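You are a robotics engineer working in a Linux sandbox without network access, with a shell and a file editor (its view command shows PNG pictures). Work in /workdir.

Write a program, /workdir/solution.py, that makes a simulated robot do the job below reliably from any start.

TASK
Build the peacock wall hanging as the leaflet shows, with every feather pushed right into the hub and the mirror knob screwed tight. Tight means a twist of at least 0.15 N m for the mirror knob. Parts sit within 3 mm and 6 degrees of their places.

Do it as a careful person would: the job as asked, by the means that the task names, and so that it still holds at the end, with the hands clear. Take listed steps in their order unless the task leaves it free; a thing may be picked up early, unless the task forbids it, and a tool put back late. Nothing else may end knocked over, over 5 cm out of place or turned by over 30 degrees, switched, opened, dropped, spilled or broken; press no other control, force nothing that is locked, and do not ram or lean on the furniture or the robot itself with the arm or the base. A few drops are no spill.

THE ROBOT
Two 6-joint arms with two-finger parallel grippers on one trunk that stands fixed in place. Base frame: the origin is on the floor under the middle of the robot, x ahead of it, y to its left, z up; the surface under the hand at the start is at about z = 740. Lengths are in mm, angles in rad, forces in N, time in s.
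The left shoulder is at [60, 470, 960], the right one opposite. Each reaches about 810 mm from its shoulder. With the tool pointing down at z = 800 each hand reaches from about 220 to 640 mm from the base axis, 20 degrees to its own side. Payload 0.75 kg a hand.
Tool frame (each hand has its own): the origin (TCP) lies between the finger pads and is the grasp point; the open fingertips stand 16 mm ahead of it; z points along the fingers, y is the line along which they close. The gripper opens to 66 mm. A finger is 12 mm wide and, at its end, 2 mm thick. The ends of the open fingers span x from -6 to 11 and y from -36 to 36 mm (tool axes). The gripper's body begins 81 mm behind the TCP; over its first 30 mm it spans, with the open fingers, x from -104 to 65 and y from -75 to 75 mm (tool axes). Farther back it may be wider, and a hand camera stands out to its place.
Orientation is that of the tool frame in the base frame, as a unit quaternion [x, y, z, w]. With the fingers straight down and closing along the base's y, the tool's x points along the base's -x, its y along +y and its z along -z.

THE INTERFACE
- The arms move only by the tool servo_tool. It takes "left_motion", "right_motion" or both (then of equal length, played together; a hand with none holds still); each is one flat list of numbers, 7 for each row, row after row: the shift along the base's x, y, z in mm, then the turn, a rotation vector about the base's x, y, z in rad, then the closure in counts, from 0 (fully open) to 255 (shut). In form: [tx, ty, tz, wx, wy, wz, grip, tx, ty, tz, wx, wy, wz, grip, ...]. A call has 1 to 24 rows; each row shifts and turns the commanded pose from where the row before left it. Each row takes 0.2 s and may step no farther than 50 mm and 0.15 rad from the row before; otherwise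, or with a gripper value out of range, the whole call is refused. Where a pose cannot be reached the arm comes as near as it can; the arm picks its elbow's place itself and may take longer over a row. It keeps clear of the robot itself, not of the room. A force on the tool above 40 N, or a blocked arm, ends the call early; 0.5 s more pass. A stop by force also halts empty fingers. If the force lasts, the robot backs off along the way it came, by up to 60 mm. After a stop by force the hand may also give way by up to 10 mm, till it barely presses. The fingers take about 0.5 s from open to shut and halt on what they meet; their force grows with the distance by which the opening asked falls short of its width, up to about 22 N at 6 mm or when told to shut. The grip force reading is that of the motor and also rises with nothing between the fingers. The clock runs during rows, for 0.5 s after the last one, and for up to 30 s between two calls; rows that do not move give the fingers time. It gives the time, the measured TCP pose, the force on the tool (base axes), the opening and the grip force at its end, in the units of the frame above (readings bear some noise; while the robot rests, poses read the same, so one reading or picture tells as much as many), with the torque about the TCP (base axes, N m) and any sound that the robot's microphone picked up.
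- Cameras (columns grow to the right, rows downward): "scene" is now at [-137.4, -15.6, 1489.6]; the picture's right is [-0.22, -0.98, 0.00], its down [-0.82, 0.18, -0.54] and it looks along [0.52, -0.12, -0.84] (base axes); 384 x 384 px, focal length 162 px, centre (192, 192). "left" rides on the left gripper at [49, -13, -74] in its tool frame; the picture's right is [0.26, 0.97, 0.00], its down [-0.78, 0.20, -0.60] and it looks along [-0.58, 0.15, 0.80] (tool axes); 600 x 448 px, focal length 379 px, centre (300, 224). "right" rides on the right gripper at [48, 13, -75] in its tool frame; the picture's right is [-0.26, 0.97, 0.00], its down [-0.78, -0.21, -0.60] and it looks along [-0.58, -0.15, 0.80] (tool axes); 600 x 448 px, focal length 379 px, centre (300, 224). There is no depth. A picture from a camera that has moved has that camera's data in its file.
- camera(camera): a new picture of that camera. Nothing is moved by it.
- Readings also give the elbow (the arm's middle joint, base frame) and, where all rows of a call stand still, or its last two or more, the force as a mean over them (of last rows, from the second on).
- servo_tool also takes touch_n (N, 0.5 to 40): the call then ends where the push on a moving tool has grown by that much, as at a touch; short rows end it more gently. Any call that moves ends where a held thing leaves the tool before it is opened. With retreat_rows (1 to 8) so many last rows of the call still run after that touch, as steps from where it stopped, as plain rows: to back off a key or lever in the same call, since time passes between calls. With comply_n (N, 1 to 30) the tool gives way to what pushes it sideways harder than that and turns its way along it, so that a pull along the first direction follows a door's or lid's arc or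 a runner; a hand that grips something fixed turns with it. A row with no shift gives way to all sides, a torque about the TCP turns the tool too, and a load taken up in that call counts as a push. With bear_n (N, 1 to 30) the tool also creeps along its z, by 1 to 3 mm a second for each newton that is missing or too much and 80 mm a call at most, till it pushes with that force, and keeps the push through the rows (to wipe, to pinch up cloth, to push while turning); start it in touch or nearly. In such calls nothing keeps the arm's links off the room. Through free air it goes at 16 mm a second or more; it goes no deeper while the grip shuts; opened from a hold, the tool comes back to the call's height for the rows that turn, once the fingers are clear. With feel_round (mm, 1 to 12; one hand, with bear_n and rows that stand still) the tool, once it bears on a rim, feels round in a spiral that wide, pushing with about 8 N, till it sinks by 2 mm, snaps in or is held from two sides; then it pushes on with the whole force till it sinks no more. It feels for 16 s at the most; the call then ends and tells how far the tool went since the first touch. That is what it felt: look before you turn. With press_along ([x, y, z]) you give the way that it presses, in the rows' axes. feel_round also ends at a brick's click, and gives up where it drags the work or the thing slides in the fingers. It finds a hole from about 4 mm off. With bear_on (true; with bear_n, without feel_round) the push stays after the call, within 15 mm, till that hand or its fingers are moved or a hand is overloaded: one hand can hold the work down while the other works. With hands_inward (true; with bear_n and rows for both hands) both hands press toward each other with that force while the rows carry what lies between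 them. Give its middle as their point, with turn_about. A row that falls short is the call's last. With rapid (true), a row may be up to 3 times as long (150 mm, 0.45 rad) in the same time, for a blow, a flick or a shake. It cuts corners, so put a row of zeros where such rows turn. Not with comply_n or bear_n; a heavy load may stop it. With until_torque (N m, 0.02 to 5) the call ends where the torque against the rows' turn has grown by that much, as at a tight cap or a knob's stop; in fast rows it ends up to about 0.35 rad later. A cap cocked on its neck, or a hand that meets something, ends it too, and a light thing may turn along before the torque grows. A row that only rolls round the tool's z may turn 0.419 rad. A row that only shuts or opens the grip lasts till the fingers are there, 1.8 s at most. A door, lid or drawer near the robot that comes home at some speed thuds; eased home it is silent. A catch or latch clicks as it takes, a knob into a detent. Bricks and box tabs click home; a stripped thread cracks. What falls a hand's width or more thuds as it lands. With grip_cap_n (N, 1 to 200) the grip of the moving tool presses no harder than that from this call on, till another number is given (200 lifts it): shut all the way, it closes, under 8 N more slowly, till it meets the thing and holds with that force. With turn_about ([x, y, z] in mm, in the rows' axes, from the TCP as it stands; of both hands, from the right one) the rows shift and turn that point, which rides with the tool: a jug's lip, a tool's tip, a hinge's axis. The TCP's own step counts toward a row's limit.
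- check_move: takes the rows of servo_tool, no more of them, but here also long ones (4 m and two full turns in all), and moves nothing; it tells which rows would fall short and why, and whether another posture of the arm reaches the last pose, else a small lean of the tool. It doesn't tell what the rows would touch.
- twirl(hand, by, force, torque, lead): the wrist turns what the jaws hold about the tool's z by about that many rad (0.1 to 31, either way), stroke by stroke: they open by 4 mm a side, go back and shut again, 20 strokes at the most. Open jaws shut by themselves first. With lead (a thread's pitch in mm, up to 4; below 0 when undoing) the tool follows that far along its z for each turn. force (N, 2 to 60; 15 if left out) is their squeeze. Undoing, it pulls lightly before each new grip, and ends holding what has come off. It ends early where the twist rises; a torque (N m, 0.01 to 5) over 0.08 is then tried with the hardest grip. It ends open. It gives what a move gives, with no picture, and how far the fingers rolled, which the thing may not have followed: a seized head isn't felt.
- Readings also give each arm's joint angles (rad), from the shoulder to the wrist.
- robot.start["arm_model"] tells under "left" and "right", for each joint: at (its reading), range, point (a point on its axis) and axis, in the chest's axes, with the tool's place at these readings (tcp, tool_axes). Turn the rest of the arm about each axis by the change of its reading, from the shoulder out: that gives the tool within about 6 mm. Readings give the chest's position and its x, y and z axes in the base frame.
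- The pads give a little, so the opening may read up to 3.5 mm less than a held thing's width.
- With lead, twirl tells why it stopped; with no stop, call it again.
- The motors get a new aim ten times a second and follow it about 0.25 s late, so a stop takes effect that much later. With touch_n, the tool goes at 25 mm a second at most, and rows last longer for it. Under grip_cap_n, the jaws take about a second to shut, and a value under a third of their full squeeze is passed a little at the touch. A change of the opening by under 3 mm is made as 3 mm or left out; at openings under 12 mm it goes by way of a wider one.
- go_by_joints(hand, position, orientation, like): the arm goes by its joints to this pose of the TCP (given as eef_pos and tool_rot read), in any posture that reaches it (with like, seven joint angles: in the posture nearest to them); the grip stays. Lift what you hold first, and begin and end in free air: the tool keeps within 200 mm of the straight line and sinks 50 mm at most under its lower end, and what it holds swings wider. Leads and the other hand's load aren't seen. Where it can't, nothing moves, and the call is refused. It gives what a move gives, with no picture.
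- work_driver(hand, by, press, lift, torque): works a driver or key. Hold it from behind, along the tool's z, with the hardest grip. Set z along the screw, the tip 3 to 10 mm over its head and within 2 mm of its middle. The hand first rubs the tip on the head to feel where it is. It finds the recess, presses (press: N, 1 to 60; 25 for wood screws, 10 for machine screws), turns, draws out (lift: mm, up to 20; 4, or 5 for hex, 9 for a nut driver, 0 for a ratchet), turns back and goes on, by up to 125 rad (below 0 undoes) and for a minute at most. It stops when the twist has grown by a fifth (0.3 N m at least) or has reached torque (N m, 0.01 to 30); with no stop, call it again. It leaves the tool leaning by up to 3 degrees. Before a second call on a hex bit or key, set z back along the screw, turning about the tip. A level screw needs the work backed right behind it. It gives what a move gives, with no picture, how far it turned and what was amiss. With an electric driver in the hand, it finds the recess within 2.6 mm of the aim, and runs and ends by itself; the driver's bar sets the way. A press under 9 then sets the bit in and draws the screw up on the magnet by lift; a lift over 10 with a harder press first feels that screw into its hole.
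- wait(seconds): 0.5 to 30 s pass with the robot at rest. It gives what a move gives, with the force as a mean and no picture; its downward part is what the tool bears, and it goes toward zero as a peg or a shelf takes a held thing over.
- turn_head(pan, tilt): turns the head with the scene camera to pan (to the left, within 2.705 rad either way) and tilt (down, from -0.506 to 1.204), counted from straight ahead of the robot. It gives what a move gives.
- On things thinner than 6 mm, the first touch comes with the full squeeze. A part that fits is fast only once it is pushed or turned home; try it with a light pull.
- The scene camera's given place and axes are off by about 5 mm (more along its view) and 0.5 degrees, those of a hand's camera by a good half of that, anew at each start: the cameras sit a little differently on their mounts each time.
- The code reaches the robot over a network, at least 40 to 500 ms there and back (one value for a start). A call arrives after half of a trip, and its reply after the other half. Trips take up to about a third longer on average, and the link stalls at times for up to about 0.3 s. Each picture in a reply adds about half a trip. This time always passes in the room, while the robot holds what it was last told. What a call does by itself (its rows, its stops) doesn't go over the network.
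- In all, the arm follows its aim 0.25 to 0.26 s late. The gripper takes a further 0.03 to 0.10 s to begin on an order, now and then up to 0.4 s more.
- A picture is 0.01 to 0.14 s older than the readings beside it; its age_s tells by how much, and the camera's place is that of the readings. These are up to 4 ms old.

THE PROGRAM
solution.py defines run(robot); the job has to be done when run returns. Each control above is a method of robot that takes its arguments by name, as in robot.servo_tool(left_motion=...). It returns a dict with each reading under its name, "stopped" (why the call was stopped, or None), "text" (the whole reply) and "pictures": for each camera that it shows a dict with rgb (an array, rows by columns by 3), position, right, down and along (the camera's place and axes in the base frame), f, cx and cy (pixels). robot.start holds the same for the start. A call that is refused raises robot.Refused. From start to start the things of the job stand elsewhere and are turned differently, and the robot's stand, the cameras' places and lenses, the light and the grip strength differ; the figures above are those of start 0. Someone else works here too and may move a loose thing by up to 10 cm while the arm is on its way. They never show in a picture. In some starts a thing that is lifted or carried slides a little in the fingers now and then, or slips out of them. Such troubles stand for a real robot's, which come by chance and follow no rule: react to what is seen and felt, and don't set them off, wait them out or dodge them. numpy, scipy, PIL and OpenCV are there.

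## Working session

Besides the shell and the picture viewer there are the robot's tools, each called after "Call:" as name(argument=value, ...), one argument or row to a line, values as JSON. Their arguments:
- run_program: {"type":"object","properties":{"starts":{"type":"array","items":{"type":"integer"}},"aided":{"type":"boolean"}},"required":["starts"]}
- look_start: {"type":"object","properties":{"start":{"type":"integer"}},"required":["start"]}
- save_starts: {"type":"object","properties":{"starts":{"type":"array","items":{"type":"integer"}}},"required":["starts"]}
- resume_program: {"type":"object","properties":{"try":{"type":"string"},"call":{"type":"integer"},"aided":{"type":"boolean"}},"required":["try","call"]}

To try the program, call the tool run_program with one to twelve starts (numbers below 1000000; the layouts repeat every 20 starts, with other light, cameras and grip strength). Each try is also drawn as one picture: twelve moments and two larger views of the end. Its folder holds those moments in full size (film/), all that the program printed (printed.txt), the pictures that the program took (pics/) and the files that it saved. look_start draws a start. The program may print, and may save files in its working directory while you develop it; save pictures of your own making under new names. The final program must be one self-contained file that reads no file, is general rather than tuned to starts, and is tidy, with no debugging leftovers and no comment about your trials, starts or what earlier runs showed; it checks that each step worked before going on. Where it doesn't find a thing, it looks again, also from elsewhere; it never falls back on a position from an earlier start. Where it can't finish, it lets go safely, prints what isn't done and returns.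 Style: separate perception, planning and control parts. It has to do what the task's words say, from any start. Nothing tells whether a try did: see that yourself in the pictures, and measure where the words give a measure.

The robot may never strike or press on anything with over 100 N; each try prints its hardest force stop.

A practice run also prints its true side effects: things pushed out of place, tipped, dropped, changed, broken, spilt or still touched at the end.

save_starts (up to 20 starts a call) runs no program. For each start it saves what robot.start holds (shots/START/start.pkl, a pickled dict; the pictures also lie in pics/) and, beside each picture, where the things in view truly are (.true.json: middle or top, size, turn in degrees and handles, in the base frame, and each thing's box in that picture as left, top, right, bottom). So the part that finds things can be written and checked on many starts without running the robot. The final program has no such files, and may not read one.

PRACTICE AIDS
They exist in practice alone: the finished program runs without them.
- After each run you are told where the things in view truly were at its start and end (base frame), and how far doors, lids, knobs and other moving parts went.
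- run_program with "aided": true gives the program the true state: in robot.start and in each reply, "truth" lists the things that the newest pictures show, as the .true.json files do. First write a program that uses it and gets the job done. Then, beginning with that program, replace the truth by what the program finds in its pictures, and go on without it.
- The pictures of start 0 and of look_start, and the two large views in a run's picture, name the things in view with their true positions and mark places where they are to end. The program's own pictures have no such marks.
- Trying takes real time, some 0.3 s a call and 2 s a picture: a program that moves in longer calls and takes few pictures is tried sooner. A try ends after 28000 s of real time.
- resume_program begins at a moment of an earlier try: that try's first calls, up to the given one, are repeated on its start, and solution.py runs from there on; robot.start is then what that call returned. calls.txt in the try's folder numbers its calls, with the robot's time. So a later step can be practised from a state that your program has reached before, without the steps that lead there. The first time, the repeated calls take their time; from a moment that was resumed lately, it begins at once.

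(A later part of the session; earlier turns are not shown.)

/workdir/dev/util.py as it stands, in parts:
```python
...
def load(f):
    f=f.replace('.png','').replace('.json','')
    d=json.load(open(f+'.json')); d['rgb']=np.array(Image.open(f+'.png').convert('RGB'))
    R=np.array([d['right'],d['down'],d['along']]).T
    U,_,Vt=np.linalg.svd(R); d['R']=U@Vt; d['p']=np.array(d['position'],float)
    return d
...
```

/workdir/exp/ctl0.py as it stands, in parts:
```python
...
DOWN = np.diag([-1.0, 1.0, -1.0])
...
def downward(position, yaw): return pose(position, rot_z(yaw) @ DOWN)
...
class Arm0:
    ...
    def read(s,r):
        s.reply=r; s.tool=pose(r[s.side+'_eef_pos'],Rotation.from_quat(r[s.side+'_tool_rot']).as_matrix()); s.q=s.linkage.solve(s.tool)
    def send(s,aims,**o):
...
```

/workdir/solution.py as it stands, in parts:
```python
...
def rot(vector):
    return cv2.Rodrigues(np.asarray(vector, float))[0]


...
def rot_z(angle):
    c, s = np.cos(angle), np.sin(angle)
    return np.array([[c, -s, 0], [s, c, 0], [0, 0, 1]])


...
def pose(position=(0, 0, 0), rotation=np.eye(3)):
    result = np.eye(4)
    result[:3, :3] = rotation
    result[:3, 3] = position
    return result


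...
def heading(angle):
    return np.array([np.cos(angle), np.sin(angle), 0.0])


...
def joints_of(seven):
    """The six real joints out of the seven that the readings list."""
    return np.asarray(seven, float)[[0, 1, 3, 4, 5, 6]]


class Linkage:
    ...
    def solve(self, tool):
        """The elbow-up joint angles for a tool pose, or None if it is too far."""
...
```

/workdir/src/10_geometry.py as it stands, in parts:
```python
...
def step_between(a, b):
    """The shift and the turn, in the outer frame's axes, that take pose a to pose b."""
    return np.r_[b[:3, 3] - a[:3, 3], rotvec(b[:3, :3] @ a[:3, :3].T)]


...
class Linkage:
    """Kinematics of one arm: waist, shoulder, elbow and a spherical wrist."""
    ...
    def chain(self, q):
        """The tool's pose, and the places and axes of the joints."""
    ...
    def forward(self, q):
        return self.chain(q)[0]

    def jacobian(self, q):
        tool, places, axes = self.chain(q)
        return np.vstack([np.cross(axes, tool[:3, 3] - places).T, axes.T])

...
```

View /workdir/runs/009_start2/film.png

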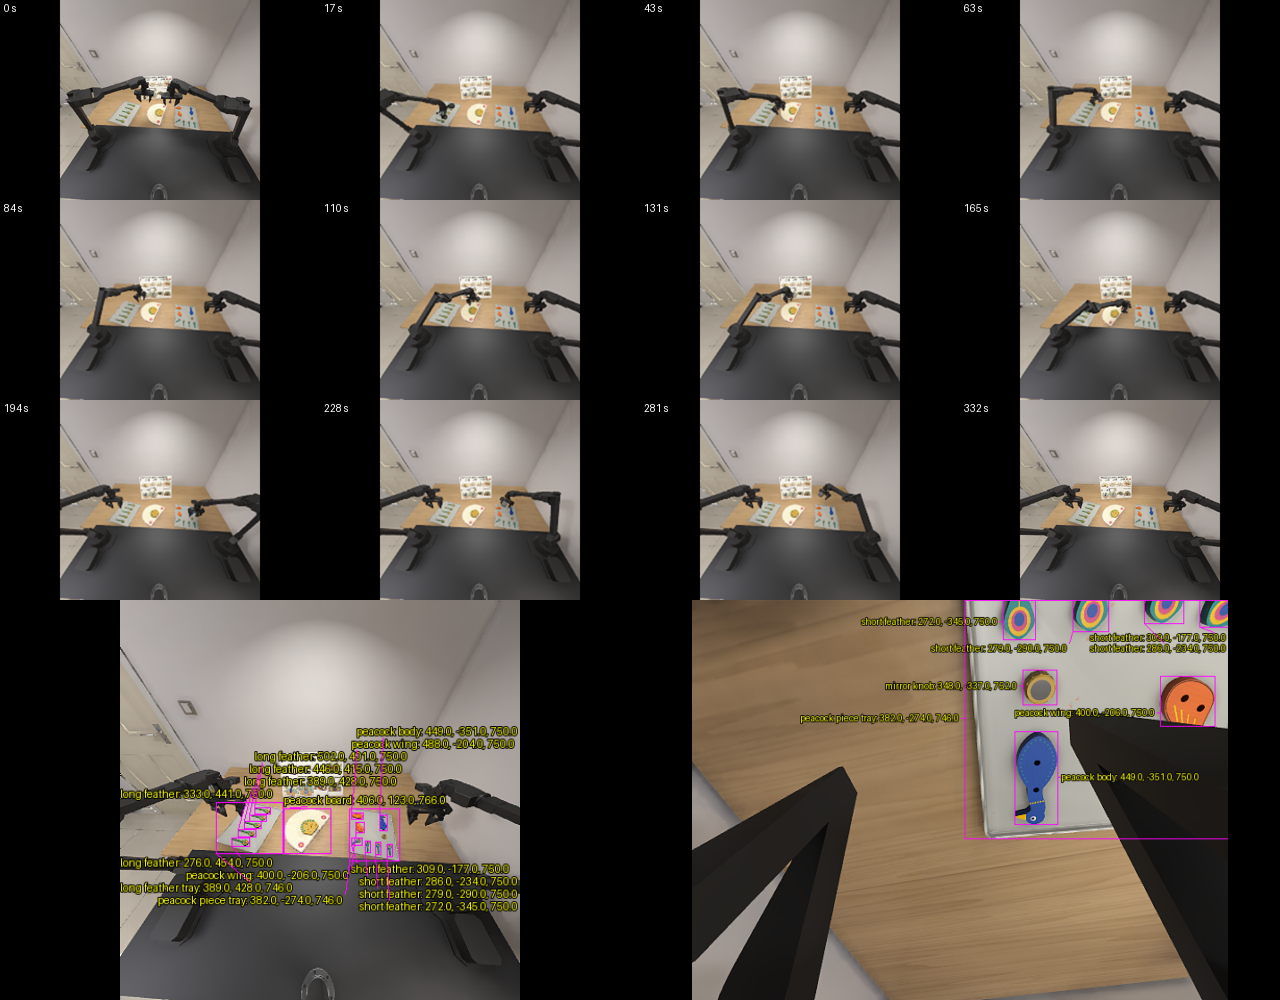

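```bash
cd /workdir && cat > dev/an_b.py <<'EOF'
exec(open('dev/lib.py').read())
for run in('009_start0','009_start2'):
    S,B,LOG=pickle.load(open(f'runs/{run}/log.pkl','rb'))
    for h in('left','right'):
        L=Linkage(S,h); G=[e for e in LOG if e['kind']=='go' and e['side']==h]; print(run,h)
        for i in range(9):
            g=G[i*10:i*10+10]; E=np.array([e['edge']-e['q'] for e in g])*1e3; W=g[2]['way']
            mid=(E[2]+E[3]+E[4]+E[5])/4; hw=[(E[k]-E[k+1])/2*W for k in(4,6,8)]
            print(g[0]['q'][1:3],'first',((g[0]['q']-g[0]['target'])*1e3).round(),'mid',mid.round(1),'h2',hw[0].round(1),'h1-h2',(hw[1]-hw[0]).round(),'h4-h2',(hw[2]-hw[0]).round())
EOF
python3 dev/an_b.py | sed 's/\. / /g'
```

```text
009_start0 left
[-0.05  2.51] first [  1  15 -15  -3  -1   2.] mid [-3  -6.8 -8.8 -0.5  0.6 -2.7] h2 [2.5 6.9 6.6 2.8 1.2 5.8] h1-h2 [-1  2 -0  2  2 -2.] h4-h2 [-1 -1 -1  4  2 -7.]
[0.14 2.26] first [ -2  19 -15   4   6  -6.] mid [  0.1 -14.1  -4.6  -0.8  -2.1  -0.2] h2 [6.5 6.8 3.9 2.8 2.7 5.7] h1-h2 [-3  2  4  0 -1  1.] h4-h2 [-2  1  3 -1 -1  1.]
[0.35 1.94] first [  4  24 -17  -0   4   4.] mid [ -3.5 -15.7 -10.6  -1.5   4.5   0.7] h2 [4.6 8.9 9.1 2.9 4.3 3.5] h1-h2 [-1 -0 -3  1 -2  2.] h4-h2 [-1 -1 -3 -2 -3  1.]
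[0.53 1.63] first [-1 21 -9 -1  5  1.] mid [ -0.4 -15.7 -12.3   0.9   3.3   2.6] h2 [4.9 8.8 8.7 2.2 1.6 6 ] h1-h2 [-2  1  3  1 -0 -0.] h4-h2 [ 0  1  1  2 -1 -1.]
[0.71 1.29] first [  6  26 -13   3   3   1.] mid [ -2  -16.4 -11.3   0.5   2.8  -2.9] h2 [ 4.8  5.7  4.1  5.4 -0.7  7 ] h1-h2 [ 1  4  8 -3  4  1.] h4-h2 [-0 -1  1 -2 -0 -1.]
[0.85 1.02] first [ 4 17 -7  2 -5 -0.] mid [ -0.2 -17.6  -8.9   0.2   2.7   2 ] h2 [ 4.4  7.3 11   5.1  3.9  4.2] h1-h2 [-1 -2 -3 -2 -2  2.] h4-h2 [-1 -0 -4  1 -4 -2.]
[0.96 0.84] first [-0 25 -7  2 -4  1.] mid [ -0.5 -15.8 -15.9  -1.2   4.1   3.2] h2 [ 3.3  8.5 12   3.8  4.3  7.6] h1-h2 [-1  1 -4  2 -1 -4.] h4-h2 [ 13   0 -13  11 -10   1.]
[0.97 0.84] first [ 2 27 -4  0 -8  6.] mid [ -1.9 -16.2 -18.4  -0.7   8.3   1.4] h2 [ 4.1  6.1  1.9  3.8 -2.7  3.3] h1-h2 [5 1 5 2 8 5.] h4-h2 [13 10  1  4 -1  3.]
[1.01 0.82] first [ 7 30 -1  1  0 -0.] mid [ -1.2 -14.2  -8.2  -0.7   1.8   2 ] h2 [16.3  9.5 -5.9  6.1 -6.7  6.9] h1-h2 [-0  4  4  3  3  1.] h4-h2 [ 3  6  8 -0 11  2.]
009_start0 right
[-0.05  2.51] first [  1  12 -13   3   1  -0.] mid [-1.4 -9.4 -5.2  0.2 -1.3 -2.7] h2 [5.2 9.3 8.4 3.1 5.5 4.1] h1-h2 [-1  0 -2 -4 -2  4.] h4-h2 [-3 -3 -2 -0 -2 -1.]
[0.14 2.26] first [ -4  18 -14   3  -4  -4.] mid [ -0.2 -14.8  -7.4   0.7   2.5  -0.3] h2 [ 5.3  8.5  3.6 -0.7  3.1  9.1] h1-h2 [-1  2  3  5  1 -2.] h4-h2 [-2  1  2  4 -0 -7.]
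[0.34 1.94] first [  1  18 -11   1   1  -0.] mid [  1.2 -16.1  -7.7  -1.1  -0.2   1.9] h2 [ 3.4 10.7  6.4  0.9  2.4  5.7] h1-h2 [-2 -0  2  1 -1 -1.] h4-h2 [ 1 -1  2  1  0  2.]
[0.53 1.63] first [-6 18 -9  2 -4 -0.] mid [ -1.8 -14.1 -10.9   1.9  -1.5  -2.2] h2 [3.2 9.2 5.8 2.7 0.2 7.3] h1-h2 [-1  1  1  3 -1 -2.] h4-h2 [-1 -0  0  2 -2 -2.]
[0.71 1.3 ] first [  3  22 -11   2  -3  -3.] mid [ -0.2 -14.8 -10.8  -1.1   1.5   0.3] h2 [ 3.2  8.7  5.3  3.9 -1.7  5.4] h1-h2 [1 0 1 1 3 2.] h4-h2 [-0  0  1 -0  1  1.]
[0.86 1.02] first [-4 21 -5  5 -2 -5.] mid [  2.6 -16.9 -12.3  -1.1   1.1   3 ] h2 [ 1.8  7.2  2.8  4.1 -0.1  2 ] h1-h2 [ 2  2  2 -0  1  4.] h4-h2 [10  2  7  5  4  4.]
[0.96 0.83] first [  1  28 -13  -1  -1   3.] mid [ -0.1 -14.6 -14.7  -0.3   3.8  -1.1] h2 [ 3.8  9.2 10.4  3   3.1  6.1] h1-h2 [-1  3  0 -1 -0 -1.] h4-h2 [ 0 -1 -9 -1 -1 -3.]
[0.96 0.85] first [ 7 19  1 -2 -3  5.] mid [ -0.5 -15.6 -16.8   3.4  -1   -3.2] h2 [ 2.6  9.3  1.4  5.3 -1.9  2.6] h1-h2 [ 1  4 11 -1  5  1.] h4-h2 [13  9  6 -0  1  5.]
[1.02 0.82] first [-2 31 -9  6  4 -4.] mid [ -0.3 -16.5 -10.4  -0.4  -5.4  -2.5] h2 [ 2.7 10.5 11.8  3.5  3.1 10.3] h1-h2 [ 14  -0 -17   1  -4   1.] h4-h2 [ 8  5 -9 -0  3  1.]
009_start2 left
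[-0.04  2.51] first [  2  17 -11   1   0  -1.] mid [ 2.2 -9.8 -7.2 -0.8 -0.1 -0.4] h2 [5.3 6.4 5.3 2.9 0.1 5.5] h1-h2 [ 2 -1 -1 -2  3  0.] h4-h2 [ 0  2  0  1  3 -4.]
[0.14 2.26] first [  1  15 -13   1   2   2.] mid [ -0.2 -10.5  -9.3   1.6   0.2  -1 ] h2 [5.9 9.2 6.4 4  6.2 7 ] h1-h2 [-0  0 -2 -0 -2 -1.] h4-h2 [-0 -1 -1 -2 -2 -0.]
[0.34 1.94] first [ -2  19 -15  -4   2   3.] mid [  0.3 -13.7  -9.4  -0.3   2.5   3.7] h2 [ 3.7 11   5   4.3 -0.9  4.3] h1-h2 [ 1  1  4 -1  5  4.] h4-h2 [ 1 -2 -1 -1 -1 -3.]
[0.53 1.62] first [  0  21 -14  -1   4   2.] mid [  1.3 -15.3  -9.6   0.1  -1.9   1.6] h2 [ 5.8  9.3  5.5  0.3  3.9 10.6] h1-h2 [ 0 -1 -0  0 -1 -0.] h4-h2 [-2 -1 -4  5 -7 -5.]
[0.71 1.29] first [  1  23 -13   1   9   0.] mid [ -0.4 -16.8  -8.3  -0.3  -3.6  -0.3] h2 [ 3.9  7.4  3.4  3.9 -1.6  2.5] h1-h2 [ 0  0  1 -1  2  3.] h4-h2 [-0  0 -1 -2  2 -1.]
[0.84 1.02] first [  2   6 -11  -1  -2  -2.] mid [ -0.3 -16.6  -7.9   1.8   0.9   1 ] h2 [3.2 9.4 5.3 3.8 1.9 1.7] h1-h2 [0 1 4 3 4 3.] h4-h2 [ 1 -1 -1 -1  1  6.]
[0.96 0.83] first [ -2  29 -18   3   6  -5.] mid [  0.1 -16.4 -15.2  -1.6   0.8   4.6] h2 [ 4.3 12.5  2.1  1  -3   4.4] h1-h2 [ 1 -3  5  2  8  1.] h4-h2 [12  4  7  7  7 -0.]
[0.96 0.86] first [-3 16  9 -1 -4  0.] mid [  1  -17  -11.4   0.5  -1.7   4 ] h2 [ 3.9  8.7  4.1  3.1 -0.4  3.3] h1-h2 [ 0  3  1 -2  3  4.] h4-h2 [9 3 0 2 7 3.]
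[1.01 0.82] first [ 5 28 -7  3  5 -4.] mid [  1.1 -13.9 -14.8  -3.9  -1.8   5.3] h2 [ 3.8 11.7  8.8  2.3 -1.9  3.8] h1-h2 [ 4 -0 -4  3  1  1.] h4-h2 [16  5 -3  4  4  7.]
009_start2 right
[-0.04  2.5 ] first [  1  17 -18  -7   3   2.] mid [-0.5 -9.7 -6.5  3.6 -1.1 -5.4] h2 [3.2 6  6.1 4.8 4.5 7.3] h1-h2 [ 1  2  2 -3 -1 -2.] h4-h2 [-0 -1 -2 -3 -3 -1.]
[0.14 2.26] first [ -1  18 -13   1   2  -2.] mid [  1.3 -12.9  -7.7  -0.3   0.7   2 ] h2 [ 4.4 11.1  9.1  2   0.6  5.1] h1-h2 [-1 -1 -0  4  1 -5.] h4-h2 [-1 -3 -4  5 -1 -6.]
[0.34 1.94] first [  1  19 -13   1   6  -6.] mid [  0.1 -15   -7.6   0.3  -0.4  -0.1] h2 [ 4.2  9.6  6   4.3 -1.2  7.2] h1-h2 [ 0  1  1  1  1 -2.] h4-h2 [-0 -0  0 -3  2  0.]
[0.53 1.62] first [ -5  21 -13   3   6  -1.] mid [ -1.3 -17   -7.2  -1.1  -2   -0.3] h2 [ 4.1  9.1  6.1  2  -0   8.2] h1-h2 [-0  0  1  3  1 -2.] h4-h2 [-1 -2 -4  1 -2 -2.]
[0.71 1.29] first [  4  25 -15   2   2   0.] mid [ -0.7 -15.4 -12.1  -0.5   1.5   0.5] h2 [3.2 7.9 7.4 1.6 1.1 4.2] h1-h2 [ 1  0 -0 -1 -0  0.] h4-h2 [ 1 -0 -1 -1 -3  4.]
[0.85 1  ] first [ -0  12 -24  -1   6   0.] mid [ -0.1 -17.8  -6.9   0.7  -1.8  -0.3] h2 [4  8.5 6.2 2.2 4.8 6.9] h1-h2 [-2 -1 -2  4 -6 -4.] h4-h2 [-2  0  2  3 -1 -3.]
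[0.96 0.83] first [  2  28 -18   2   5  -3.] mid [ -0.7 -19.6  -4   -0.7  -4.4   0.6] h2 [ 3.2  7   2.7  2.2 -0.2  4.6] h1-h2 [-0 -1 -1  2  2  1.] h4-h2 [-1 -1 -3  1 -2  1.]
[0.97 0.83] first [  6  33 -19  -2   7  -3.] mid [ -0  -18.8  -2.3  -2.1  -6.3   3.4] h2 [ 3.3  5   3.1  0.8 -2.3  5.5] h1-h2 [1 4 1 3 3 5.] h4-h2 [ 0  3  3  1  7 -1.]
[1.02 0.81] first [ -2  32 -16  -2  11   1.] mid [ -0.4 -18.1  -9.2   2   -3.5  -0 ] h2 [ 3.2  4.5  2.5  5.5 -3   3.7] h1-h2 [ 4  7 10 -3 11  5.] h4-h2 [ 8 11 -2 -0 -2  4.]
```

```bash
cd /workdir && cat > dev/an_b.py <<'EOF'
exec(open('dev/lib.py').read())
S,B,LOG=pickle.load(open(f'runs/009_start0/log.pkl','rb'))
h='left'; L=Linkage(S,h); G=[e for e in LOG if e['kind']=='go' and e['side']==h]; t=0
for i in(2,6,8):
    for k,e in enumerate(G[i*10:i*10+10]):
        print(e['hold'],'dt %.1f'%(e['t']-G[i*10+k-1]['t']),((e['target']-e['q0'])*1e3).round(),'moved',((e['q']-e['q0'])*1e3).round(),'edge-q',((e['edge']-e['q'])*1e3).round(),(L.forward(e['edge'])-L.forward(e['q']))[:3,3].round(),e['F'])
EOF
python3 dev/an_b.py | sed 's/\. / /g'; sed -n 40,80p runs/009_start0/printed.txt; sed -n '66,76p' runs/009_start0/calls.txt | cut -c1-250; ls runs/009_start0/film
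```

```text
2 dt 7.3 [-175   72 -192    0  103 3638.] moved [-170   96 -209    0  106 3642.] edge-q [-10 -11  -9   0  -0   2.] [ 6 -0  6.] [-0.5, -0.7, -2.0]
2 dt 1.6 [ -4 -24  17   0  -4  -4.] moved [-2 -7  4  1 -8 -2.] edge-q [ -8 -29   1  -1   1  -8.] [ 4  1 11.] [1.0, -0.2, -0.8]
2 dt 1.5 [ 10  12 -15  15  15  20.] moved [ 13  30 -25  19  15  19.] edge-q [  2  -5 -17   0   3   7.] [ 5 -5  6.] [0.9, -0.1, -1.8]
2 dt 1.4 [-10 -12  15 -15 -15 -20.] moved [ -8  -1   9 -15 -23 -23.] edge-q [ -7 -24  -7  -4   4  -3.] [ 6 -1 11.] [0.9, -0.8, -0.2]
2 dt 1.5 [ 10  12 -15  15  15  20.] moved [ 16  33 -23  17   9  23.] edge-q [  0  -8 -18   2  10   3.] [ 5 -4  7.] [-0.7, -0.1, -0.9]
2 dt 1.4 [-10 -12  15 -15 -15 -20.] moved [ -7   0   3 -15 -20 -22.] edge-q [ -9 -25  -0  -4   1  -4.] [ 5  1 10.] [0.4, 0.6, 0.6]
1 dt 1.3 [ 10  12 -15  15  15  20.] moved [ 14  32 -27  17  16  20.] edge-q [  2  -7 -15   2   3   6.] [ 4 -5  6.] [0.6, -0.3, -0.2]
1 dt 1.2 [-10 -12  15 -15 -15 -20.] moved [-10  -1   5 -13 -17 -21.] edge-q [ -6 -24  -2  -6  -1  -5.] [ 6 -1 10.] [-2.2, 1.0, 0.5]
4 dt 1.9 [ 10  12 -15  15  15  20.] moved [ 15  34 -28  17  15  22.] edge-q [  1  -9 -14   2   4   4.] [ 4 -4  6.] [0.5, -0.8, -1.2]
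4 dt 1.8 [-10 -12  15 -15 -15 -20.] moved [ -9   0   4 -19 -19 -21.] edge-q [ -7 -25  -1  -0   0  -5.] [ 5 -1 11.] [0.1, -0.5, 0.2]
2 dt 6.3 [-109  -67  -90   12   60 3019.] moved [-109  -42  -98   14   56 3021.] edge-q [ -6 -38 -19   2   7   5.] [ 9 -2 28.] [3.1, -2.1, -0.7]
2 dt 1.5 [  0 -25   7  -2   4  -1.] moved [-0 -1  3  1  1 -3.] edge-q [  0 -37  -9  -7   6  -4.] [ 5 -2 24.] [2.2, -0.7, -1.5]
2 dt 1.4 [ 10  12 -15  15  15  20.] moved [ 13  29 -14  15  11  19.] edge-q [  2  -4 -28   4   8   7.] [ 4 -5 11.] [-0.8, 1.7, 0.1]
2 dt 1.5 [-10 -12  15 -15 -15 -20.] moved [-12   2   8 -16 -14 -23.] edge-q [ -4 -27  -5  -3  -4  -3.] [ 7 -1 17.] [-7.5, 5.6, 1.2]
2 dt 1.5 [ 10  12 -15  15  15  20.] moved [ 13  32 -14  18   8  14.] edge-q [  3  -7 -27   1  11  12.] [ 5 -5 12.] [-1.0, 0.6, 0.0]
2 dt 1.5 [-10 -12  15 -15 -15 -20.] moved [-12  -1   6 -12 -20 -23.] edge-q [ -3 -24  -3  -7   2  -3.] [ 6  0 15.] [-3.7, 1.6, 1.3]
1 dt 1.2 [ 10  12 -15  15  15  20.] moved [ 13  33 -29  16  13  18.] edge-q [  3  -8 -12   3   5   8.] [ 2 -4  8.] [0.7, -1.0, 0.2]
1 dt 1.3 [-10 -12  15 -15 -15 -20.] moved [-14   2  -1 -11 -18 -27.] edge-q [ -2 -27   4  -8  -1   1.] [ 5  0 14.] [-0.3, 0.5, 1.1]
4 dt 1.8 [ 10  12 -15  15  15  20.] moved [  0  31 -45   6  40  11.] edge-q [ 16  -6   3  13 -22  15.] [ -2 -12   2.] [4.0, -0.9, 7.7]
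4 dt 1.9 [-10 -12  15 -15 -15 -20.] moved [  1  -2   2  -2  -9 -24.] edge-q [-16 -23   0 -17 -10  -2.] [12  8 14.] [-2.1, 0.6, 8.2]
2 dt 2.7 [ 417  -87   13   -7 -234  756.] moved [ 423  -57   12   -6 -234  756.] edge-q [ -1 -43 -11  -5  -4   6.] [ 6 -7 34.] [-1.5, 2.0, -0.9]
2 dt 1.5 [ -7 -30   1  -1  -0   0.] moved [-5 -1 -5 -6  3  4.] edge-q [ -7 -42  -7   1  -7  -3.] [ 8 -4 31.] [-1.1, 1.7, -1.9]
2 dt 1.4 [ 10  12 -15  15  15  20.] moved [ 14  38 -28  18  22  18.] edge-q [  1 -13 -13   1  -3   8.] [ 2 -6 14.] [-1.7, 2.0, 0.8]
2 dt 1.6 [-10 -12  15 -15 -15 -20.] moved [-10   0   5 -22 -21 -17.] edge-q [ -5 -25  -3   3   2  -9.] [ 5 -2 18.] [1.9, -3.8, 1.8]
2 dt 1.4 [ 10  12 -15  15  15  20.] moved [ -0  25 -39  17  21  14.] edge-q [16  0 -3  2 -2 12.] [-9 -7  1.] [0.9, -0.1, 4.2]
2 dt 1.5 [-10 -12  15 -15 -15 -20.] moved [  1  -6  17  -9 -30 -24.] edge-q [-17 -19 -15 -10  11  -2.] [13  3 17.] [-1.2, -0.2, 3.9]
1 dt 1.3 [ 10  12 -15  15  15  20.] moved [ -0  19 -37   9  18  17.] edge-q [16  6 -5 10  0  9.] [-10  -7  -3.] [1.1, 2.4, 7.7]
1 dt 1.3 [-10 -12  15 -15 -15 -20.] moved [ -0  -4  12 -10 -27 -19.] edge-q [-16 -21  -9  -9   9  -7.] [12  3 17.] [1.9, -4.6, 2.5]
4 dt 1.9 [ 10  12 -15  15  15  20.] moved [ -3  13 -26  12  15  17.] edge-q [ 19  12 -16   7   3   9.] [-11  -9  -2.] [-1.3, 4.7, 8.7]
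4 dt 1.8 [-10 -12  15 -15 -15 -20.] moved [  4  -6  13 -14 -14 -18.] edge-q [-20 -19 -11  -5  -5  -8.] [15  3 17.] [-8.7, 10.9, 3.7]
620 [ 0.54  0.94  0.85 -0.    1.1   1.34]
670 [0.97 0.98 0.83 0.   0.83 2.07]
230 [ 0.51 -0.06  2.52  0.    0.68  2.39]
300 [0.48 0.12 2.27 0.   0.75 0.41]
380 [ 0.91  0.33  1.95  0.    0.86 -0.74]
450 [ 0.45  0.51  1.64  0.    1.   -2.09]
510 [ 0.58  0.69  1.31  0.    1.15 -0.59]
550 [0.29 0.84 1.03 0.   1.28 2.66]
580 [ 0.36  0.93  0.84  0.    1.32 -1.95]
620 [ 0.74  0.94  0.85  0.    1.1  -1.35]
670 [0.72 0.98 0.83 0.   0.83 1.28]
66 118.2 s servo_tool
67 120.1 s servo_tool
68 122.0 s servo_tool
69 127.5 s servo_tool
70 128.3 s servo_tool
71 129.8 s servo_tool
72 131.2 s servo_tool
73 132.7 s servo_tool
74 134.2 s servo_tool
75 135.7 s servo_tool
76 136.9 s servo_tool
00_0s.png
01_17s.png
02_45s.png
03_66s.png
04_87s.png
05_114s.png
06_134s.png
07_169s.png
08_199s.png
09_234s.png
10_292s.png
11_344s.png
```

```bash
cd /workdir && cat > exp/b.py <<'EOF'
def run(robot):
    rng=np.random.default_rng(2)
    arms={h:Arm0(robot,h) for h in('left','right')}
    def sync(a,q):
        T=a.linkage.forward(q); t=a.reply['time']
        r=robot.go_by_joints(hand=a.side,position=T[:3,3].tolist(),orientation=Rotation.from_matrix(T[:3,:3]).as_quat().tolist(),like=np.insert(q,2,0).tolist())
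        a.read(r); a.aim=q.copy()
    def note(a,tag,way): LOG.append(dict(side=a.side,tag=tag,aim=a.aim.copy(),q=a.q,way=way,t=a.reply['time'],F=a.reply[a.side+'_ft_force'],jr=joints_of(a.reply[a.side+'_joint angles'])))
    for h,a in arms.items():
        sync(a,a.linkage.solve(downward((280,400*(1 if h=='left' else -1),980),0)))
    for h,a in arms.items():
        park=a.q.copy(); n=0; sg=1 if h=='left' else -1
        for rad in(230,300,380,450,510,560,600,670):
            b=-sg*rng.uniform(.1,.4); p=a.linkage.shoulder+heading(b)*rad; p[2]=860; tilt=max(0,(rad-570)/200)
            T=pose(p,rot(heading(b-np.pi/2)*tilt)@rot_z(rng.uniform(-1,1))@DOWN); q=a.linkage.solve(T)+np.array([0,-20,-10,0,0,0])*1e-3
            a.send([q]*2); A=np.array([20,30,-30,25,25,30])*1e-3
            for s in(1,-1):
                a.send([q+s*A]*2); note(a,'h1',np.sign(s*A))
                a.send([q+s*A]*2); note(a,'later',np.sign(s*A))
            for s in(1,-1):
                a.send([q+s*A*u for u in(-.6,-.2,.2,.6,1,1)]); note(a,'slow',np.sign(s*A))
        a.send([park])
    pickle.dump((robot.start,None,LOG),open('log.pkl','wb'))
EOF
cat src/10*.py src/20*.py src/30*.py exp/ctl0.py exp/b.py > solution.py
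cat > dev/an_b.py <<'EOF'
exec(open('dev/lib.py').read())
for run in sys.argv[1:]:
    S,B,LOG=pickle.load(open(f'runs/{run}/log.pkl','rb'))
    for h in('left','right'):
        L=Linkage(S,h); G=[e for e in LOG if e['side']==h]; print(run,h)
        for i in range(8):
            g=G[i*6:i*6+6]; E=np.array([e['aim']-e['q'] for e in g])*1e3; W=g[0]['way']
            print(g[0]['q'][1:3],'mid',((E[0]+E[2]+E[4]+E[5])/4).round(),'h',((E[0]-E[2])/2*W).round(1),'later',((E[1]-E[3])/2*W).round(1),'slow',((E[4]-E[5])/2*W).round(1))
EOF
```

```text
(no output)
```

Call:
run_program(
  starts=[0,2],
  aided=true,
)

```text
start 0: the program ran to its end; ended at 170 s after 116 calls; force stops 0; side effects: none; picture: runs/010_start0/film.png
truly, at the start (base frame, mm): peacock board middle [408.0, -76.0, 766.0], turned 9.0 degrees; long feather middle [252.0, 247.0, 750.0], turned -91.0 degrees; short feather middle [286.0, -267.0, 750.0], turned 167.0 degrees; long feather middle [310.0, 247.0, 750.0], turned -91.0 degrees; short feather middle [300.0, -322.0, 750.0], turned 0.0 degrees; long feather middle [368.0, 246.0, 750.0], turned -91.0 degrees; short feather middle [300.0, -378.0, 750.0], turned 0.0 degrees; long feather middle [426.0, 245.0, 750.0], turned -91.0 degrees; short feather middle [300.0, -434.0, 750.0], turned 0.0 degrees; long feather middle [645.0, 282.0, 745.0], turned -51.0 degrees; peacock wing middle [411.0, -301.0, 750.0], turned -90.0 degrees; peacock wing middle [499.0, -303.0, 750.0], turned -90.0 degrees; peacock body middle [477.0, -417.0, 750.0], turned -90.0 degrees; mirror knob middle [374.0, -416.0, 752.0], turned -90.0 degrees; long feather tray middle [368.0, 246.0, 746.0], turned -91.0 degrees; peacock piece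 tray middle [400.0, -350.0, 746.0], turned -90.0 degrees
truly, at the end (base frame, mm): peacock board middle [408.0, -76.0, 766.0], turned 9.0 degrees; long feather middle [252.0, 247.0, 750.0], turned -91.0 degrees; short feather middle [286.0, -267.0, 750.0], turned 167.0 degrees; long feather middle [310.0, 247.0, 750.0], turned -91.0 degrees; short feather middle [300.0, -322.0, 750.0], turned 0.0 degrees; long feather middle [368.0, 246.0, 750.0], turned -91.0 degrees; short feather middle [300.0, -378.0, 750.0], turned 0.0 degrees; long feather middle [426.0, 245.0, 750.0], turned -91.0 degrees; short feather middle [300.0, -434.0, 750.0], turned 0.0 degrees; long feather middle [645.0, 282.0, 745.0], turned -51.0 degrees; peacock wing middle [411.0, -301.0, 750.0], turned -90.0 degrees; peacock wing middle [499.0, -303.0, 750.0], turned -90.0 degrees; peacock body middle [477.0, -417.0, 750.0], turned -90.0 degrees; mirror knob middle [374.0, -416.0, 752.0], turned -90.0 degrees; peacock piece tray middle [400.0, -350.0, 746.0], turned -90.0 degrees; long feather tray middle [368.0, 246.0, 746.0], turned -91.0 degrees

start 2: the program ran to its end; ended at 163 s after 116 calls; force stops 0; side effects: none; picture: runs/010_start2/film.png
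truly, at the start (base frame, mm): peacock board middle [412.0, 76.0, 766.0], turned -15.0 degrees; long feather middle [276.0, 454.0, 750.0], turned -103.0 degrees; short feather middle [309.0, -177.0, 750.0], turned -56.0 degrees; long feather middle [333.0, 441.0, 750.0], turned -103.0 degrees; short feather middle [286.0, -234.0, 750.0], turned -7.0 degrees; long feather middle [389.0, 428.0, 750.0], turned -103.0 degrees; short feather middle [279.0, -290.0, 750.0], turned -7.0 degrees; long feather middle [446.0, 415.0, 750.0], turned -103.0 degrees; short feather middle [272.0, -345.0, 750.0], turned -7.0 degrees; long feather middle [502.0, 401.0, 750.0], turned -103.0 degrees; peacock wing middle [400.0, -206.0, 750.0], turned 151.0 degrees; peacock wing middle [488.0, -204.0, 750.0], turned 139.0 degrees; peacock body middle [449.0, -351.0, 750.0], turned -97.0 degrees; mirror knob middle [348.0, -337.0, 752.0], turned -97.0 degrees; peacock piece tray middle [382.0, -274.0, 746.0], turned -97.0 degrees; long feather tray middle [389.0, 428.0, 746.0], turned -103.0 degrees
truly, at the end (base frame, mm): peacock board middle [412.0, 76.0, 766.0], turned -15.0 degrees; long feather middle [276.0, 454.0, 750.0], turned -103.0 degrees; short feather middle [309.0, -177.0, 750.0], turned -56.0 degrees; long feather middle [333.0, 441.0, 750.0], turned -103.0 degrees; short feather middle [286.0, -234.0, 750.0], turned -7.0 degrees; long feather middle [389.0, 428.0, 750.0], turned -103.0 degrees; short feather middle [279.0, -290.0, 750.0], turned -7.0 degrees; long feather middle [446.0, 415.0, 750.0], turned -103.0 degrees; short feather middle [272.0, -345.0, 750.0], turned -7.0 degrees; long feather middle [502.0, 401.0, 750.0], turned -103.0 degrees; peacock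 wing middle [400.0, -206.0, 750.0], turned 151.0 degrees; peacock wing middle [488.0, -204.0, 750.0], turned 139.0 degrees; peacock body middle [449.0, -351.0, 750.0], turned -97.0 degrees; mirror knob middle [348.0, -337.0, 752.0], turned -97.0 degrees; long feather tray middle [389.0, 428.0, 746.0], turned -103.0 degrees; peacock piece tray middle [382.0, -274.0, 746.0], turned -97.0 degrees
```

```bash
cd /workdir && python3 dev/an_b.py 010_start0 010_start2 | sed 's/\. / /g'
```

```text
010_start0 left
[-0.15  2.46] mid [ 0 -5 -8  2 -2  1.] h [4.3 6.8 7.8 4.3 1.7 3.8] later [3.9 5.6 6.9 4.4 0.9 3.3] slow [ 2  10.2 11.2  3.2  1.5 -0.8]
[0.06 2.21] mid [ -2 -12  -6   1  -1  -2.] h [ 1.8 10.3 10.5  3.4  3.1 -2.8] later [ 1   9.8  9.7  3.4  2.8 -3.6] slow [4.4 8.3 7.6 0.8 1.1 5.2]
[0.28 1.91] mid [ -1 -17  -9   2  -1  -4.] h [ 3.7 11.9 10.7  2.9  1.7  4.9] later [ 3.3 11.6 10   3.6  2.2  4.2] slow [ 4.2 10.2  8   1.3  0.4  3.2]
[0.48 1.58] mid [  1 -20  -8  -1  -1   1.] h [ 2.1  8.7  3   3.7 -1.9  1.2] later [ 2.4  8.7  3.2  2.4 -1.1  2.1] slow [ 4  11.4  6.2  1.9 -2.9  4.8]
[0.67 1.25] mid [  1 -23  -8  -2  -1   0.] h [ 0.2 13.3 10.7  3.4  4.2  1.3] later [ 0.3 13.2  9.7  2.7  4.5  1.7] slow [ 3.5 13.3  8.7  3.4  2.1  6.6]
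[0.87 0.88] mid [  1 -23 -14   1   3  -0.] h [ 1.4 12.4  5   2  -1.3  4.9] later [ 1.3 11.7  3.9  2  -1.7  2.9] slow [ 2.9 18.3 14.9  2.7  5.8  1.9]
[0.93 0.77] mid [  1 -27  -7   0  -3  -1.] h [ 0.6 13.3  4.3  2.3 -2.7  7.5] later [ 0.7 13.5  5  -0.9 -2   7.2] slow [ 3.9 13.9  7.7  2  -0.9  2.5]
[0.97 0.77] mid [  2 -28  -9  -1  -4   0.] h [-0.8 17  11.7  3.7  4.3  2 ] later [-0.3 16.2 10.1  1.8  2.9  3.4] slow [ 4.7 16.3  8  -0   0.7  4.9]
010_start0 right
[-0.14  2.46] mid [ -3 -10  -7   3   0  -4.] h [3  6.4 6.1 4.2 0.4 2.9] later [3.1 6  6  2.9 0.8 2.9] slow [ 0.3  4.7  8.1  7.5  4.5 -0.1]
[0.06 2.22] mid [ -2  -9 -11   1   1  -3.] h [3.9 9.2 8.5 5.4 2.9 5.5] later [3.3 9.2 8.2 6.1 3.5 4.5] slow [ 5.2  7.7  4.6  1.4 -1.1  7.5]
[0.28 1.9 ] mid [  0 -17  -7  -1   1   1.] h [ 3.5 13   9.1  2.3  3.3  6.7] later [ 3.3 12.6  8.4  2.3  3   6.5] slow [ 3.5  9.6  4   4.8 -2.8  6.2]
[0.47 1.58] mid [ -0 -17 -11  -1   0   2.] h [ 4  10.8  5.6  1.4  0.6  9.6] later [ 3.8 10.5  5.3  1.4  0.6  9.2] slow [ 1.8 13   6.2  4.8 -1.3  1.5]
[0.66 1.26] mid [  2 -21 -10  -1   0   2.] h [ 1  15.7 10.4  2.5  4.5  5.8] later [ 0.9 15.4 10.1  2.5  4.5  5.6] slow [ 2.6 14   8.1  5.3  1.5  2.8]
[0.87 0.88] mid [  0 -24 -12   1   1  -1.] h [-0.5 12.3  1.9  3.8 -0.5  3.1] later [-0.6 11.7  1.2  2.8 -0.6  3.2] slow [ 4.3 13.9  6.8  4.8  2.7  6.7]
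[0.93 0.78] mid [ -0 -26  -8   3  -3  -1.] h [ 0.8 17.8 12.5  3.2  5.9  8 ] later [ 0.8 17.3 11.4  3.4  5.4  6.7] slow [ 2.2 15.7  3.1  3.8 -2.8  4.5]
[0.97 0.78] mid [  0 -25 -13   1   1  -0.] h [ 1.2 18.5 12.9 -1.3  6.2  7.7] later [ 1.1 18.2 12.3 -1.2  5.9  7.7] slow [ 2.5 15.2  2.9  6.7 -1.2  2.1]
010_start2 left
[-0.14  2.46] mid [ -0 -12  -5   1  -2  -1.] h [7.3 4.7 5.2 0.1 1  8.8] later [6.9 4.8 4.8 0.1 0.6 8.4] slow [ 8.3  7.7  8.3 -0   3.2  8.9]
[0.06 2.21] mid [ -1 -12  -7   1  -2  -0.] h [1.4 8  7.1 7.2 3.1 0.2] later [2  7.4 6.3 5.8 2.9 1.7] slow [4.7 7.9 7  0.6 2.9 2.4]
[0.28 1.9 ] mid [ -1 -16  -8   1   0  -2.] h [4.8 9.4 5.8 0.4 1.7 4.3] later [4.6 9.2 5.2 0.4 1.3 4.1] slow [ 3.6 10.1  5.6  5.9  0.6  2.2]
[0.47 1.59] mid [  1 -19 -10   0   0  -0.] h [ 4.1 13.2  8.8 -0.3  4.5  5.1] later [ 4  12.9  8.2 -0.3  4.3  5 ] slow [ 4.3 11.8  6.1  5.5 -0.3  3.9]
[0.66 1.26] mid [ -1 -20 -13   2   2  -1.] h [ 1.1 12.8  5.8  3.1  1.9  2.5] later [ 1  12.4  5.2  3.1  1.7  2.4] slow [ 4.4 13.5  5.8  1.3 -0.4  5.4]
[0.87 0.88] mid [  1 -26  -8   1   1   1.] h [ 3.3 18.3 13  -0.3  4.6  8.1] later [ 3.2 18.2 12.9 -0.3  4.5  8 ] slow [ 4.9 18  13.2  3.6  6.5  4 ]
[0.93 0.77] mid [  2 -23 -14  -1   1  -2.] h [ 1.9  9.6 -4.3  3.6 -6.9  5.5] later [ 1.8 10.1 -3.2  3.2 -5.1  3.4] slow [ 4.1 16.2  7.5  1   2.5  4 ]
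[0.97 0.76] mid [  7 -24 -11   4  -1  -4.] h [12.2 15.7  0.4 -0.2 -3.1  8.3] later [11.7 15.4 -1.3  0.5 -4.2  6.4] slow [ 9.9 19.4  6.6  1.5  0.8  5.3]
010_start2 right
[-0.15  2.46] mid [-2 -8 -7  0 -3 -4.] h [3  6.4 8  1.5 1.7 1.5] later [2.8 6  7.4 1.5 1.5 1.4] slow [ 2.2  6   8.9  4.7  4.6 -2.4]
[0.06 2.21] mid [ -2 -13  -7   4  -2  -4.] h [4.6 8.3 7.4 0  1.6 4.7] later [3  7.2 5.9 1.3 0.7 2.3] slow [ 5.5  7.4  7.1 -0.4  3.6  3.7]
[0.27 1.91] mid [  0 -15 -10  -0  -0   0.] h [ 2.7 13.3 11   3.4  4.8  4.3] later [ 2.6 12.8 10.3  3.4  4.5  4.1] slow [ 4.7 12.7  9.5  0.7  3.3  5.8]
[0.48 1.59] mid [ -1 -18 -11   2   2  -2.] h [ 2.3 11.3  6.3  1.2  0.8  4 ] later [ 2.1 11.5  6.3  1.3  1.6  2.6] slow [ 4.6 13.8 10.7  1.6  4.7  7.1]
[0.66 1.26] mid [  1 -22 -11   1   2   0.] h [ 2.3 15.5 11.4  2.7  4.7  3.4] later [ 2.5 14.6  9.9  1.9  2.9  3.8] slow [ 4  14.9 10.9 -0.4  4   5 ]
[0.87 0.88] mid [ -0 -25  -8   0  -2  -1.] h [ 0.3 15.4  8.4 -0.4  2.2  2.7] later [ 0.6 15.2  7.8 -1.4  1.9  3.2] slow [ 3.7 12.3  3.2  1.6 -1   3.8]
[0.92 0.78] mid [ -0 -22 -15   2   2  -3.] h [ 1.4 13.3  5.5  1.4 -0   4.3] later [ 1.3 12.7  4.4  1.5 -0.5  2.8] slow [ 3.5 11.9  3.2  1.2 -0.9  5 ]
[0.97 0.78] mid [  2 -25 -14  -1  -2   3.] h [ 0.9 15.9  7.8 -1.3  3.6  7.5] later [ 0.4 14.5  4.9  0.8  1.4  5.3] slow [ 3.2 18  12.3  1.8  4.5  3.8]
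```

```bash
cd /workdir && cat > dev/an_b.py <<'EOF'
exec(open('dev/lib.py').read())
for run in sys.argv[1:]:
    S,B,LOG=pickle.load(open(f'runs/{run}/log.pkl','rb'))
    for h in('left','right'):
        L=Linkage(S,h); G=[e for e in LOG if e['side']==h]; print(run,h)
        D=np.array([step_between(L.forward(e['jr']),L.forward(e['q']))*[1,1,1,1e3,1e3,1e3] for e in G]); print('cart',D.mean(0),D.std(0)); D=np.array([e['q']-e['jr'] for e in G])*1e3; print('joint',D.mean(0),D.std(0))
        for i in range(8):
            g=G[i*6:i*6+6]; E=np.array([e['aim']-e['jr'] for e in g])*1e3; W=g[0]['way']
            if run==sys.argv[1]: print(g[0]['q'][1:3],'mid',((E[0]+E[2]+E[4]+E[5])/4).round(),'h',((E[0]-E[2])/2*W).round(1),'slow',((E[4]-E[5])/2*W).round(1))
EOF
python3 dev/an_b.py 010_start0 010_start2 | sed 's/\. / /g'
```

```text
010_start0 left
cart [ 0.16 -0.07  0.25 -0.3  -0.54  0.84] [0.26 0.31 0.32 1.06 1.07 1.23]
joint [-0.01 -0.18 -0.82  0.1   0.41  0.75] [0.82 1.06 1.85 1.31 1.54 1.4 ]
[-0.15  2.46] mid [ 0 -6 -9  3 -1  0.] h [4.5 6.5 8.5 3.5 1.5 4.5] slow [ 2  10  11   2.5  1  -0.5]
[0.06 2.21] mid [ -3 -13  -5   2  -1  -2.] h [ 1.5 10  10   4   3  -2.5] slow [4.5 9  8.5 1.5 2.5 3 ]
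[0.28 1.91] mid [ -0 -18  -9   2  -2  -2.] h [ 4.5 12.5 11.5  1.5  3   6 ] slow [ 3.5 10   8   2.5  1   3 ]
[0.48 1.58] mid [  0 -19  -9   0  -1   1.] h [ 2.5  9   5.5  3  -0.5  1 ] slow [ 3.5 12   7.5  3  -2   4 ]
[0.67 1.25] mid [  2 -23  -8  -2  -2   2.] h [-0  14  11.5  4   4   1.5] slow [ 3.5 12.5  7   3.5  1.5  6.5]
[0.87 0.88] mid [  0 -23 -15   1   3   0.] h [ 2  14.5  7.5  0.5  0.5  4 ] slow [ 2.5 18  15   3   5.5  1 ]
[0.93 0.77] mid [  0 -27  -9  -0  -2  -1.] h [ 0.5 14   7.5  3  -0.5  6.5] slow [ 4.5 14   9   1.5 -0.5  3 ]
[0.97 0.77] mid [  2 -27 -11  -2  -4   2.] h [-0.5 16  10.5  2.5  3   3.5] slow [ 4  17   9   1   1.5  4 ]
010_start0 right
cart [ 0.22  0.09  0.34 -0.24 -0.94 -0.15] [0.25 0.26 0.34 0.96 1.14 1.05]
joint [ 0.3  -0.22 -1.02 -0.61  0.38  0.76] [0.58 0.92 1.25 1.25 1.32 1.23]
[-0.14  2.46] mid [ -3 -11  -7   2  -0  -3.] h [3.5 6.5 6.5 4  0.5 3.5] slow [1  5  7  8  3  0.5]
[0.06 2.22] mid [ -1 -10 -12  -0   1  -1.] h [3.5 9.5 8  7.5 4  3.5] slow [ 5   8   6   1.5 -0.5  5.5]
[0.28 1.9 ] mid [  1 -18  -8  -2   2   2.] h [ 3.5 12.5  9   3.5  3.5  6 ] slow [ 4  11   5.5  5  -2   5.5]
[0.47 1.58] mid [  0 -17 -12  -1   0   2.] h [ 3.5 10.5  6.5  2.5  2   9.5] slow [ 2.5 13.5  6   3  -1.5  3 ]
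[0.66 1.26] mid [  3 -22 -10  -1  -1   3.] h [ 1  15.5 10   3   4   5.5] slow [ 2.5 14   8   5   2.5  3 ]
[0.87 0.88] mid [  1 -24 -14   1   2  -0.] h [-1  12.5  2.5  4  -0.5  3 ] slow [ 5  14   7.5  4   2.5  6.5]
[0.93 0.78] mid [ -0 -25 -10   2  -2  -0.] h [ 0.5 18.5 13.5  2.5  6.5  8 ] slow [ 2.5 15   4   4  -2   4.5]
[0.97 0.78] mid [  1 -25 -16   1   2  -0.] h [ 1.5 17.5 12  -2   5   8 ] slow [ 2.5 15   3.5  6.5  0.5  2.5]
010_start2 left
cart [ 0.12 -0.3   0.06 -0.22 -1.07  0.81] [0.26 0.3  0.38 1.03 1.18 0.97]
joint [ 0.65 -0.1   0.1  -0.12 -1.08  1.54] [0.73 0.76 1.19 1.2  1.02 1.52]
010_start2 right
cart [ 0.1  -0.23 -0.01  0.35 -0.86 -0.46] [0.27 0.31 0.41 1.1  1.01 1.18]
joint [-0.68 -0.47  0.93  0.12 -1.39 -0.21] [0.81 0.93 1.17 1.31 1.09 1.41]
```

```bash
cd /workdir && cat > dev/an_b.py <<'EOF'
exec(open('dev/lib.py').read())
G=[]
for run in('010_start0','010_start2'):
    S,B,LOG=pickle.load(open(f'runs/{run}/log.pkl','rb'))
    for e in LOG:
        L=Linkage(S,e['side']); T,pl,ax=L.chain(e['q']); out=heading(L.sense*e['q'][0]); e['L']=L
        e['re']=(pl[2]-pl[0])@out/100; e['rw']=(pl[3]-pl[0])@out/100; e['rt']=(T[:3,3]-pl[3])@out/100; e['run']=run; G.append(e)
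for tag in('h1','slow'):
    g=[e for e in G if e['tag']==tag]; E=np.array([e['aim']-(e['q']+e['jr'])/2 for e in g])*1e3; W=np.array([e['way'] for e in g]); rw=np.array([e['rw'] for e in g]); re=np.array([e['re'] for e in g]); R=[]
    for j in range(6):
        A=np.c_[np.ones(len(g)),rw,W[:,j],W[:,j]*rw]; c=np.linalg.lstsq(A,E[:,j],rcond=None)[0]; R.append(E[:,j]-A@c); print(tag,j,c,R[-1].std().round(2))
    R=np.array(R).T; C=np.array([e['L'].jacobian(e['q'])@r/1e3 for e,r in zip(g,R)])
    C=np.array([np.r_[rot_z(-e['L'].sense*e['q'][0])@c[:3],rot_z(-e['L'].sense*e['q'][0])@c[3:]*1e3] for e,c in zip(g,C)])
    print('cart',C.std(0)); print(np.corrcoef(C.T))
print(C[:16])
EOF
python3 dev/an_b.py
```

```text
h1 0 [-4.6   1.2   5.72 -0.71] 2.97
h1 1 [ 0.9  -4.49  1.44  2.43] 2.94
h1 2 [-2.43 -1.68  8.01 -0.11] 4.82
h1 3 [ 2.75 -0.46  4.51 -0.52] 2.74
h1 4 [-2.65  0.49  2.48 -0.14] 3.67
h1 5 [-4.45  0.85  1.64  0.65] 3.66
cart [0.75 1.66 0.76 2.22 2.34 3.27]
[[ 1.    0.04  0.26 -0.05 -0.34  0.06]
 [ 0.04  1.    0.5   0.02 -0.01  0.57]
 [ 0.26  0.5   1.    0.02 -0.47  0.36]
 [-0.05  0.02  0.02  1.   -0.13 -0.12]
 [-0.34 -0.01 -0.47 -0.13  1.   -0.15]
 [ 0.06  0.57  0.36 -0.12 -0.15  1.  ]]
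slow 0 [-2.89  0.56  3.82  0.04] 2.26
slow 1 [ 2.83 -4.88  1.38  2.54] 2.4
slow 2 [-4.36 -1.15  8.16 -0.13] 3.73
slow 3 [ 1.02 -0.05  2.89 -0.06] 2.7
slow 4 [-1.22  0.08  2.87 -0.32] 3.35
slow 5 [-1.46  0.19  1.72  0.5 ] 3.13
cart [0.55 1.07 0.85 2.16 2.74 2.96]
[[ 1.    0.16  0.49 -0.13 -0.46 -0.02]
 [ 0.16  1.    0.54  0.11 -0.27  0.45]
 [ 0.49  0.54  1.   -0.06 -0.58  0.22]
 [-0.13  0.11 -0.06  1.   -0.06 -0.33]
 [-0.46 -0.27 -0.58 -0.06  1.   -0.04]
 [-0.02  0.45  0.22 -0.33 -0.04  1.  ]]
[[ 1.19 -0.7   0.02 -1.76 -0.55  2.57]
 [-1.09 -1.55  0.06 -2.02  1.03  5.6 ]
 [ 0.32 -0.28 -0.21 -1.35  1.64  2.33]
 [ 0.09 -0.44 -0.33 -3.69  2.35  3.61]
 [ 0.77  0.47  1.    0.08 -4.37 -1.58]
 [ 0.05  0.1   0.38 -1.1  -0.56 -0.01]
 [ 0.25  0.07 -0.17  0.66 -4.23  2.29]
 [-0.95 -0.26 -0.54  0.25  3.66  0.89]
 [ 0.05 -0.07  0.95  2.45 -1.06  2.99]
 [-0.15 -0.33 -0.47  3.96  0.81 -3.38]
 [ 0.51  0.7   0.42  0.25 -0.05 -2.67]
 [-0.93 -0.74 -1.06  0.92  0.61  0.44]
 [ 0.67  0.54  1.07  1.39 -6.01 -1.84]
 [-0.84  0.33 -1.75 -0.73  2.85  1.96]
 [ 0.84  0.56  1.44  2.   -5.7   0.11]
 [ 0.51  0.23  1.72 -2.17 -5.29  1.3 ]]
```

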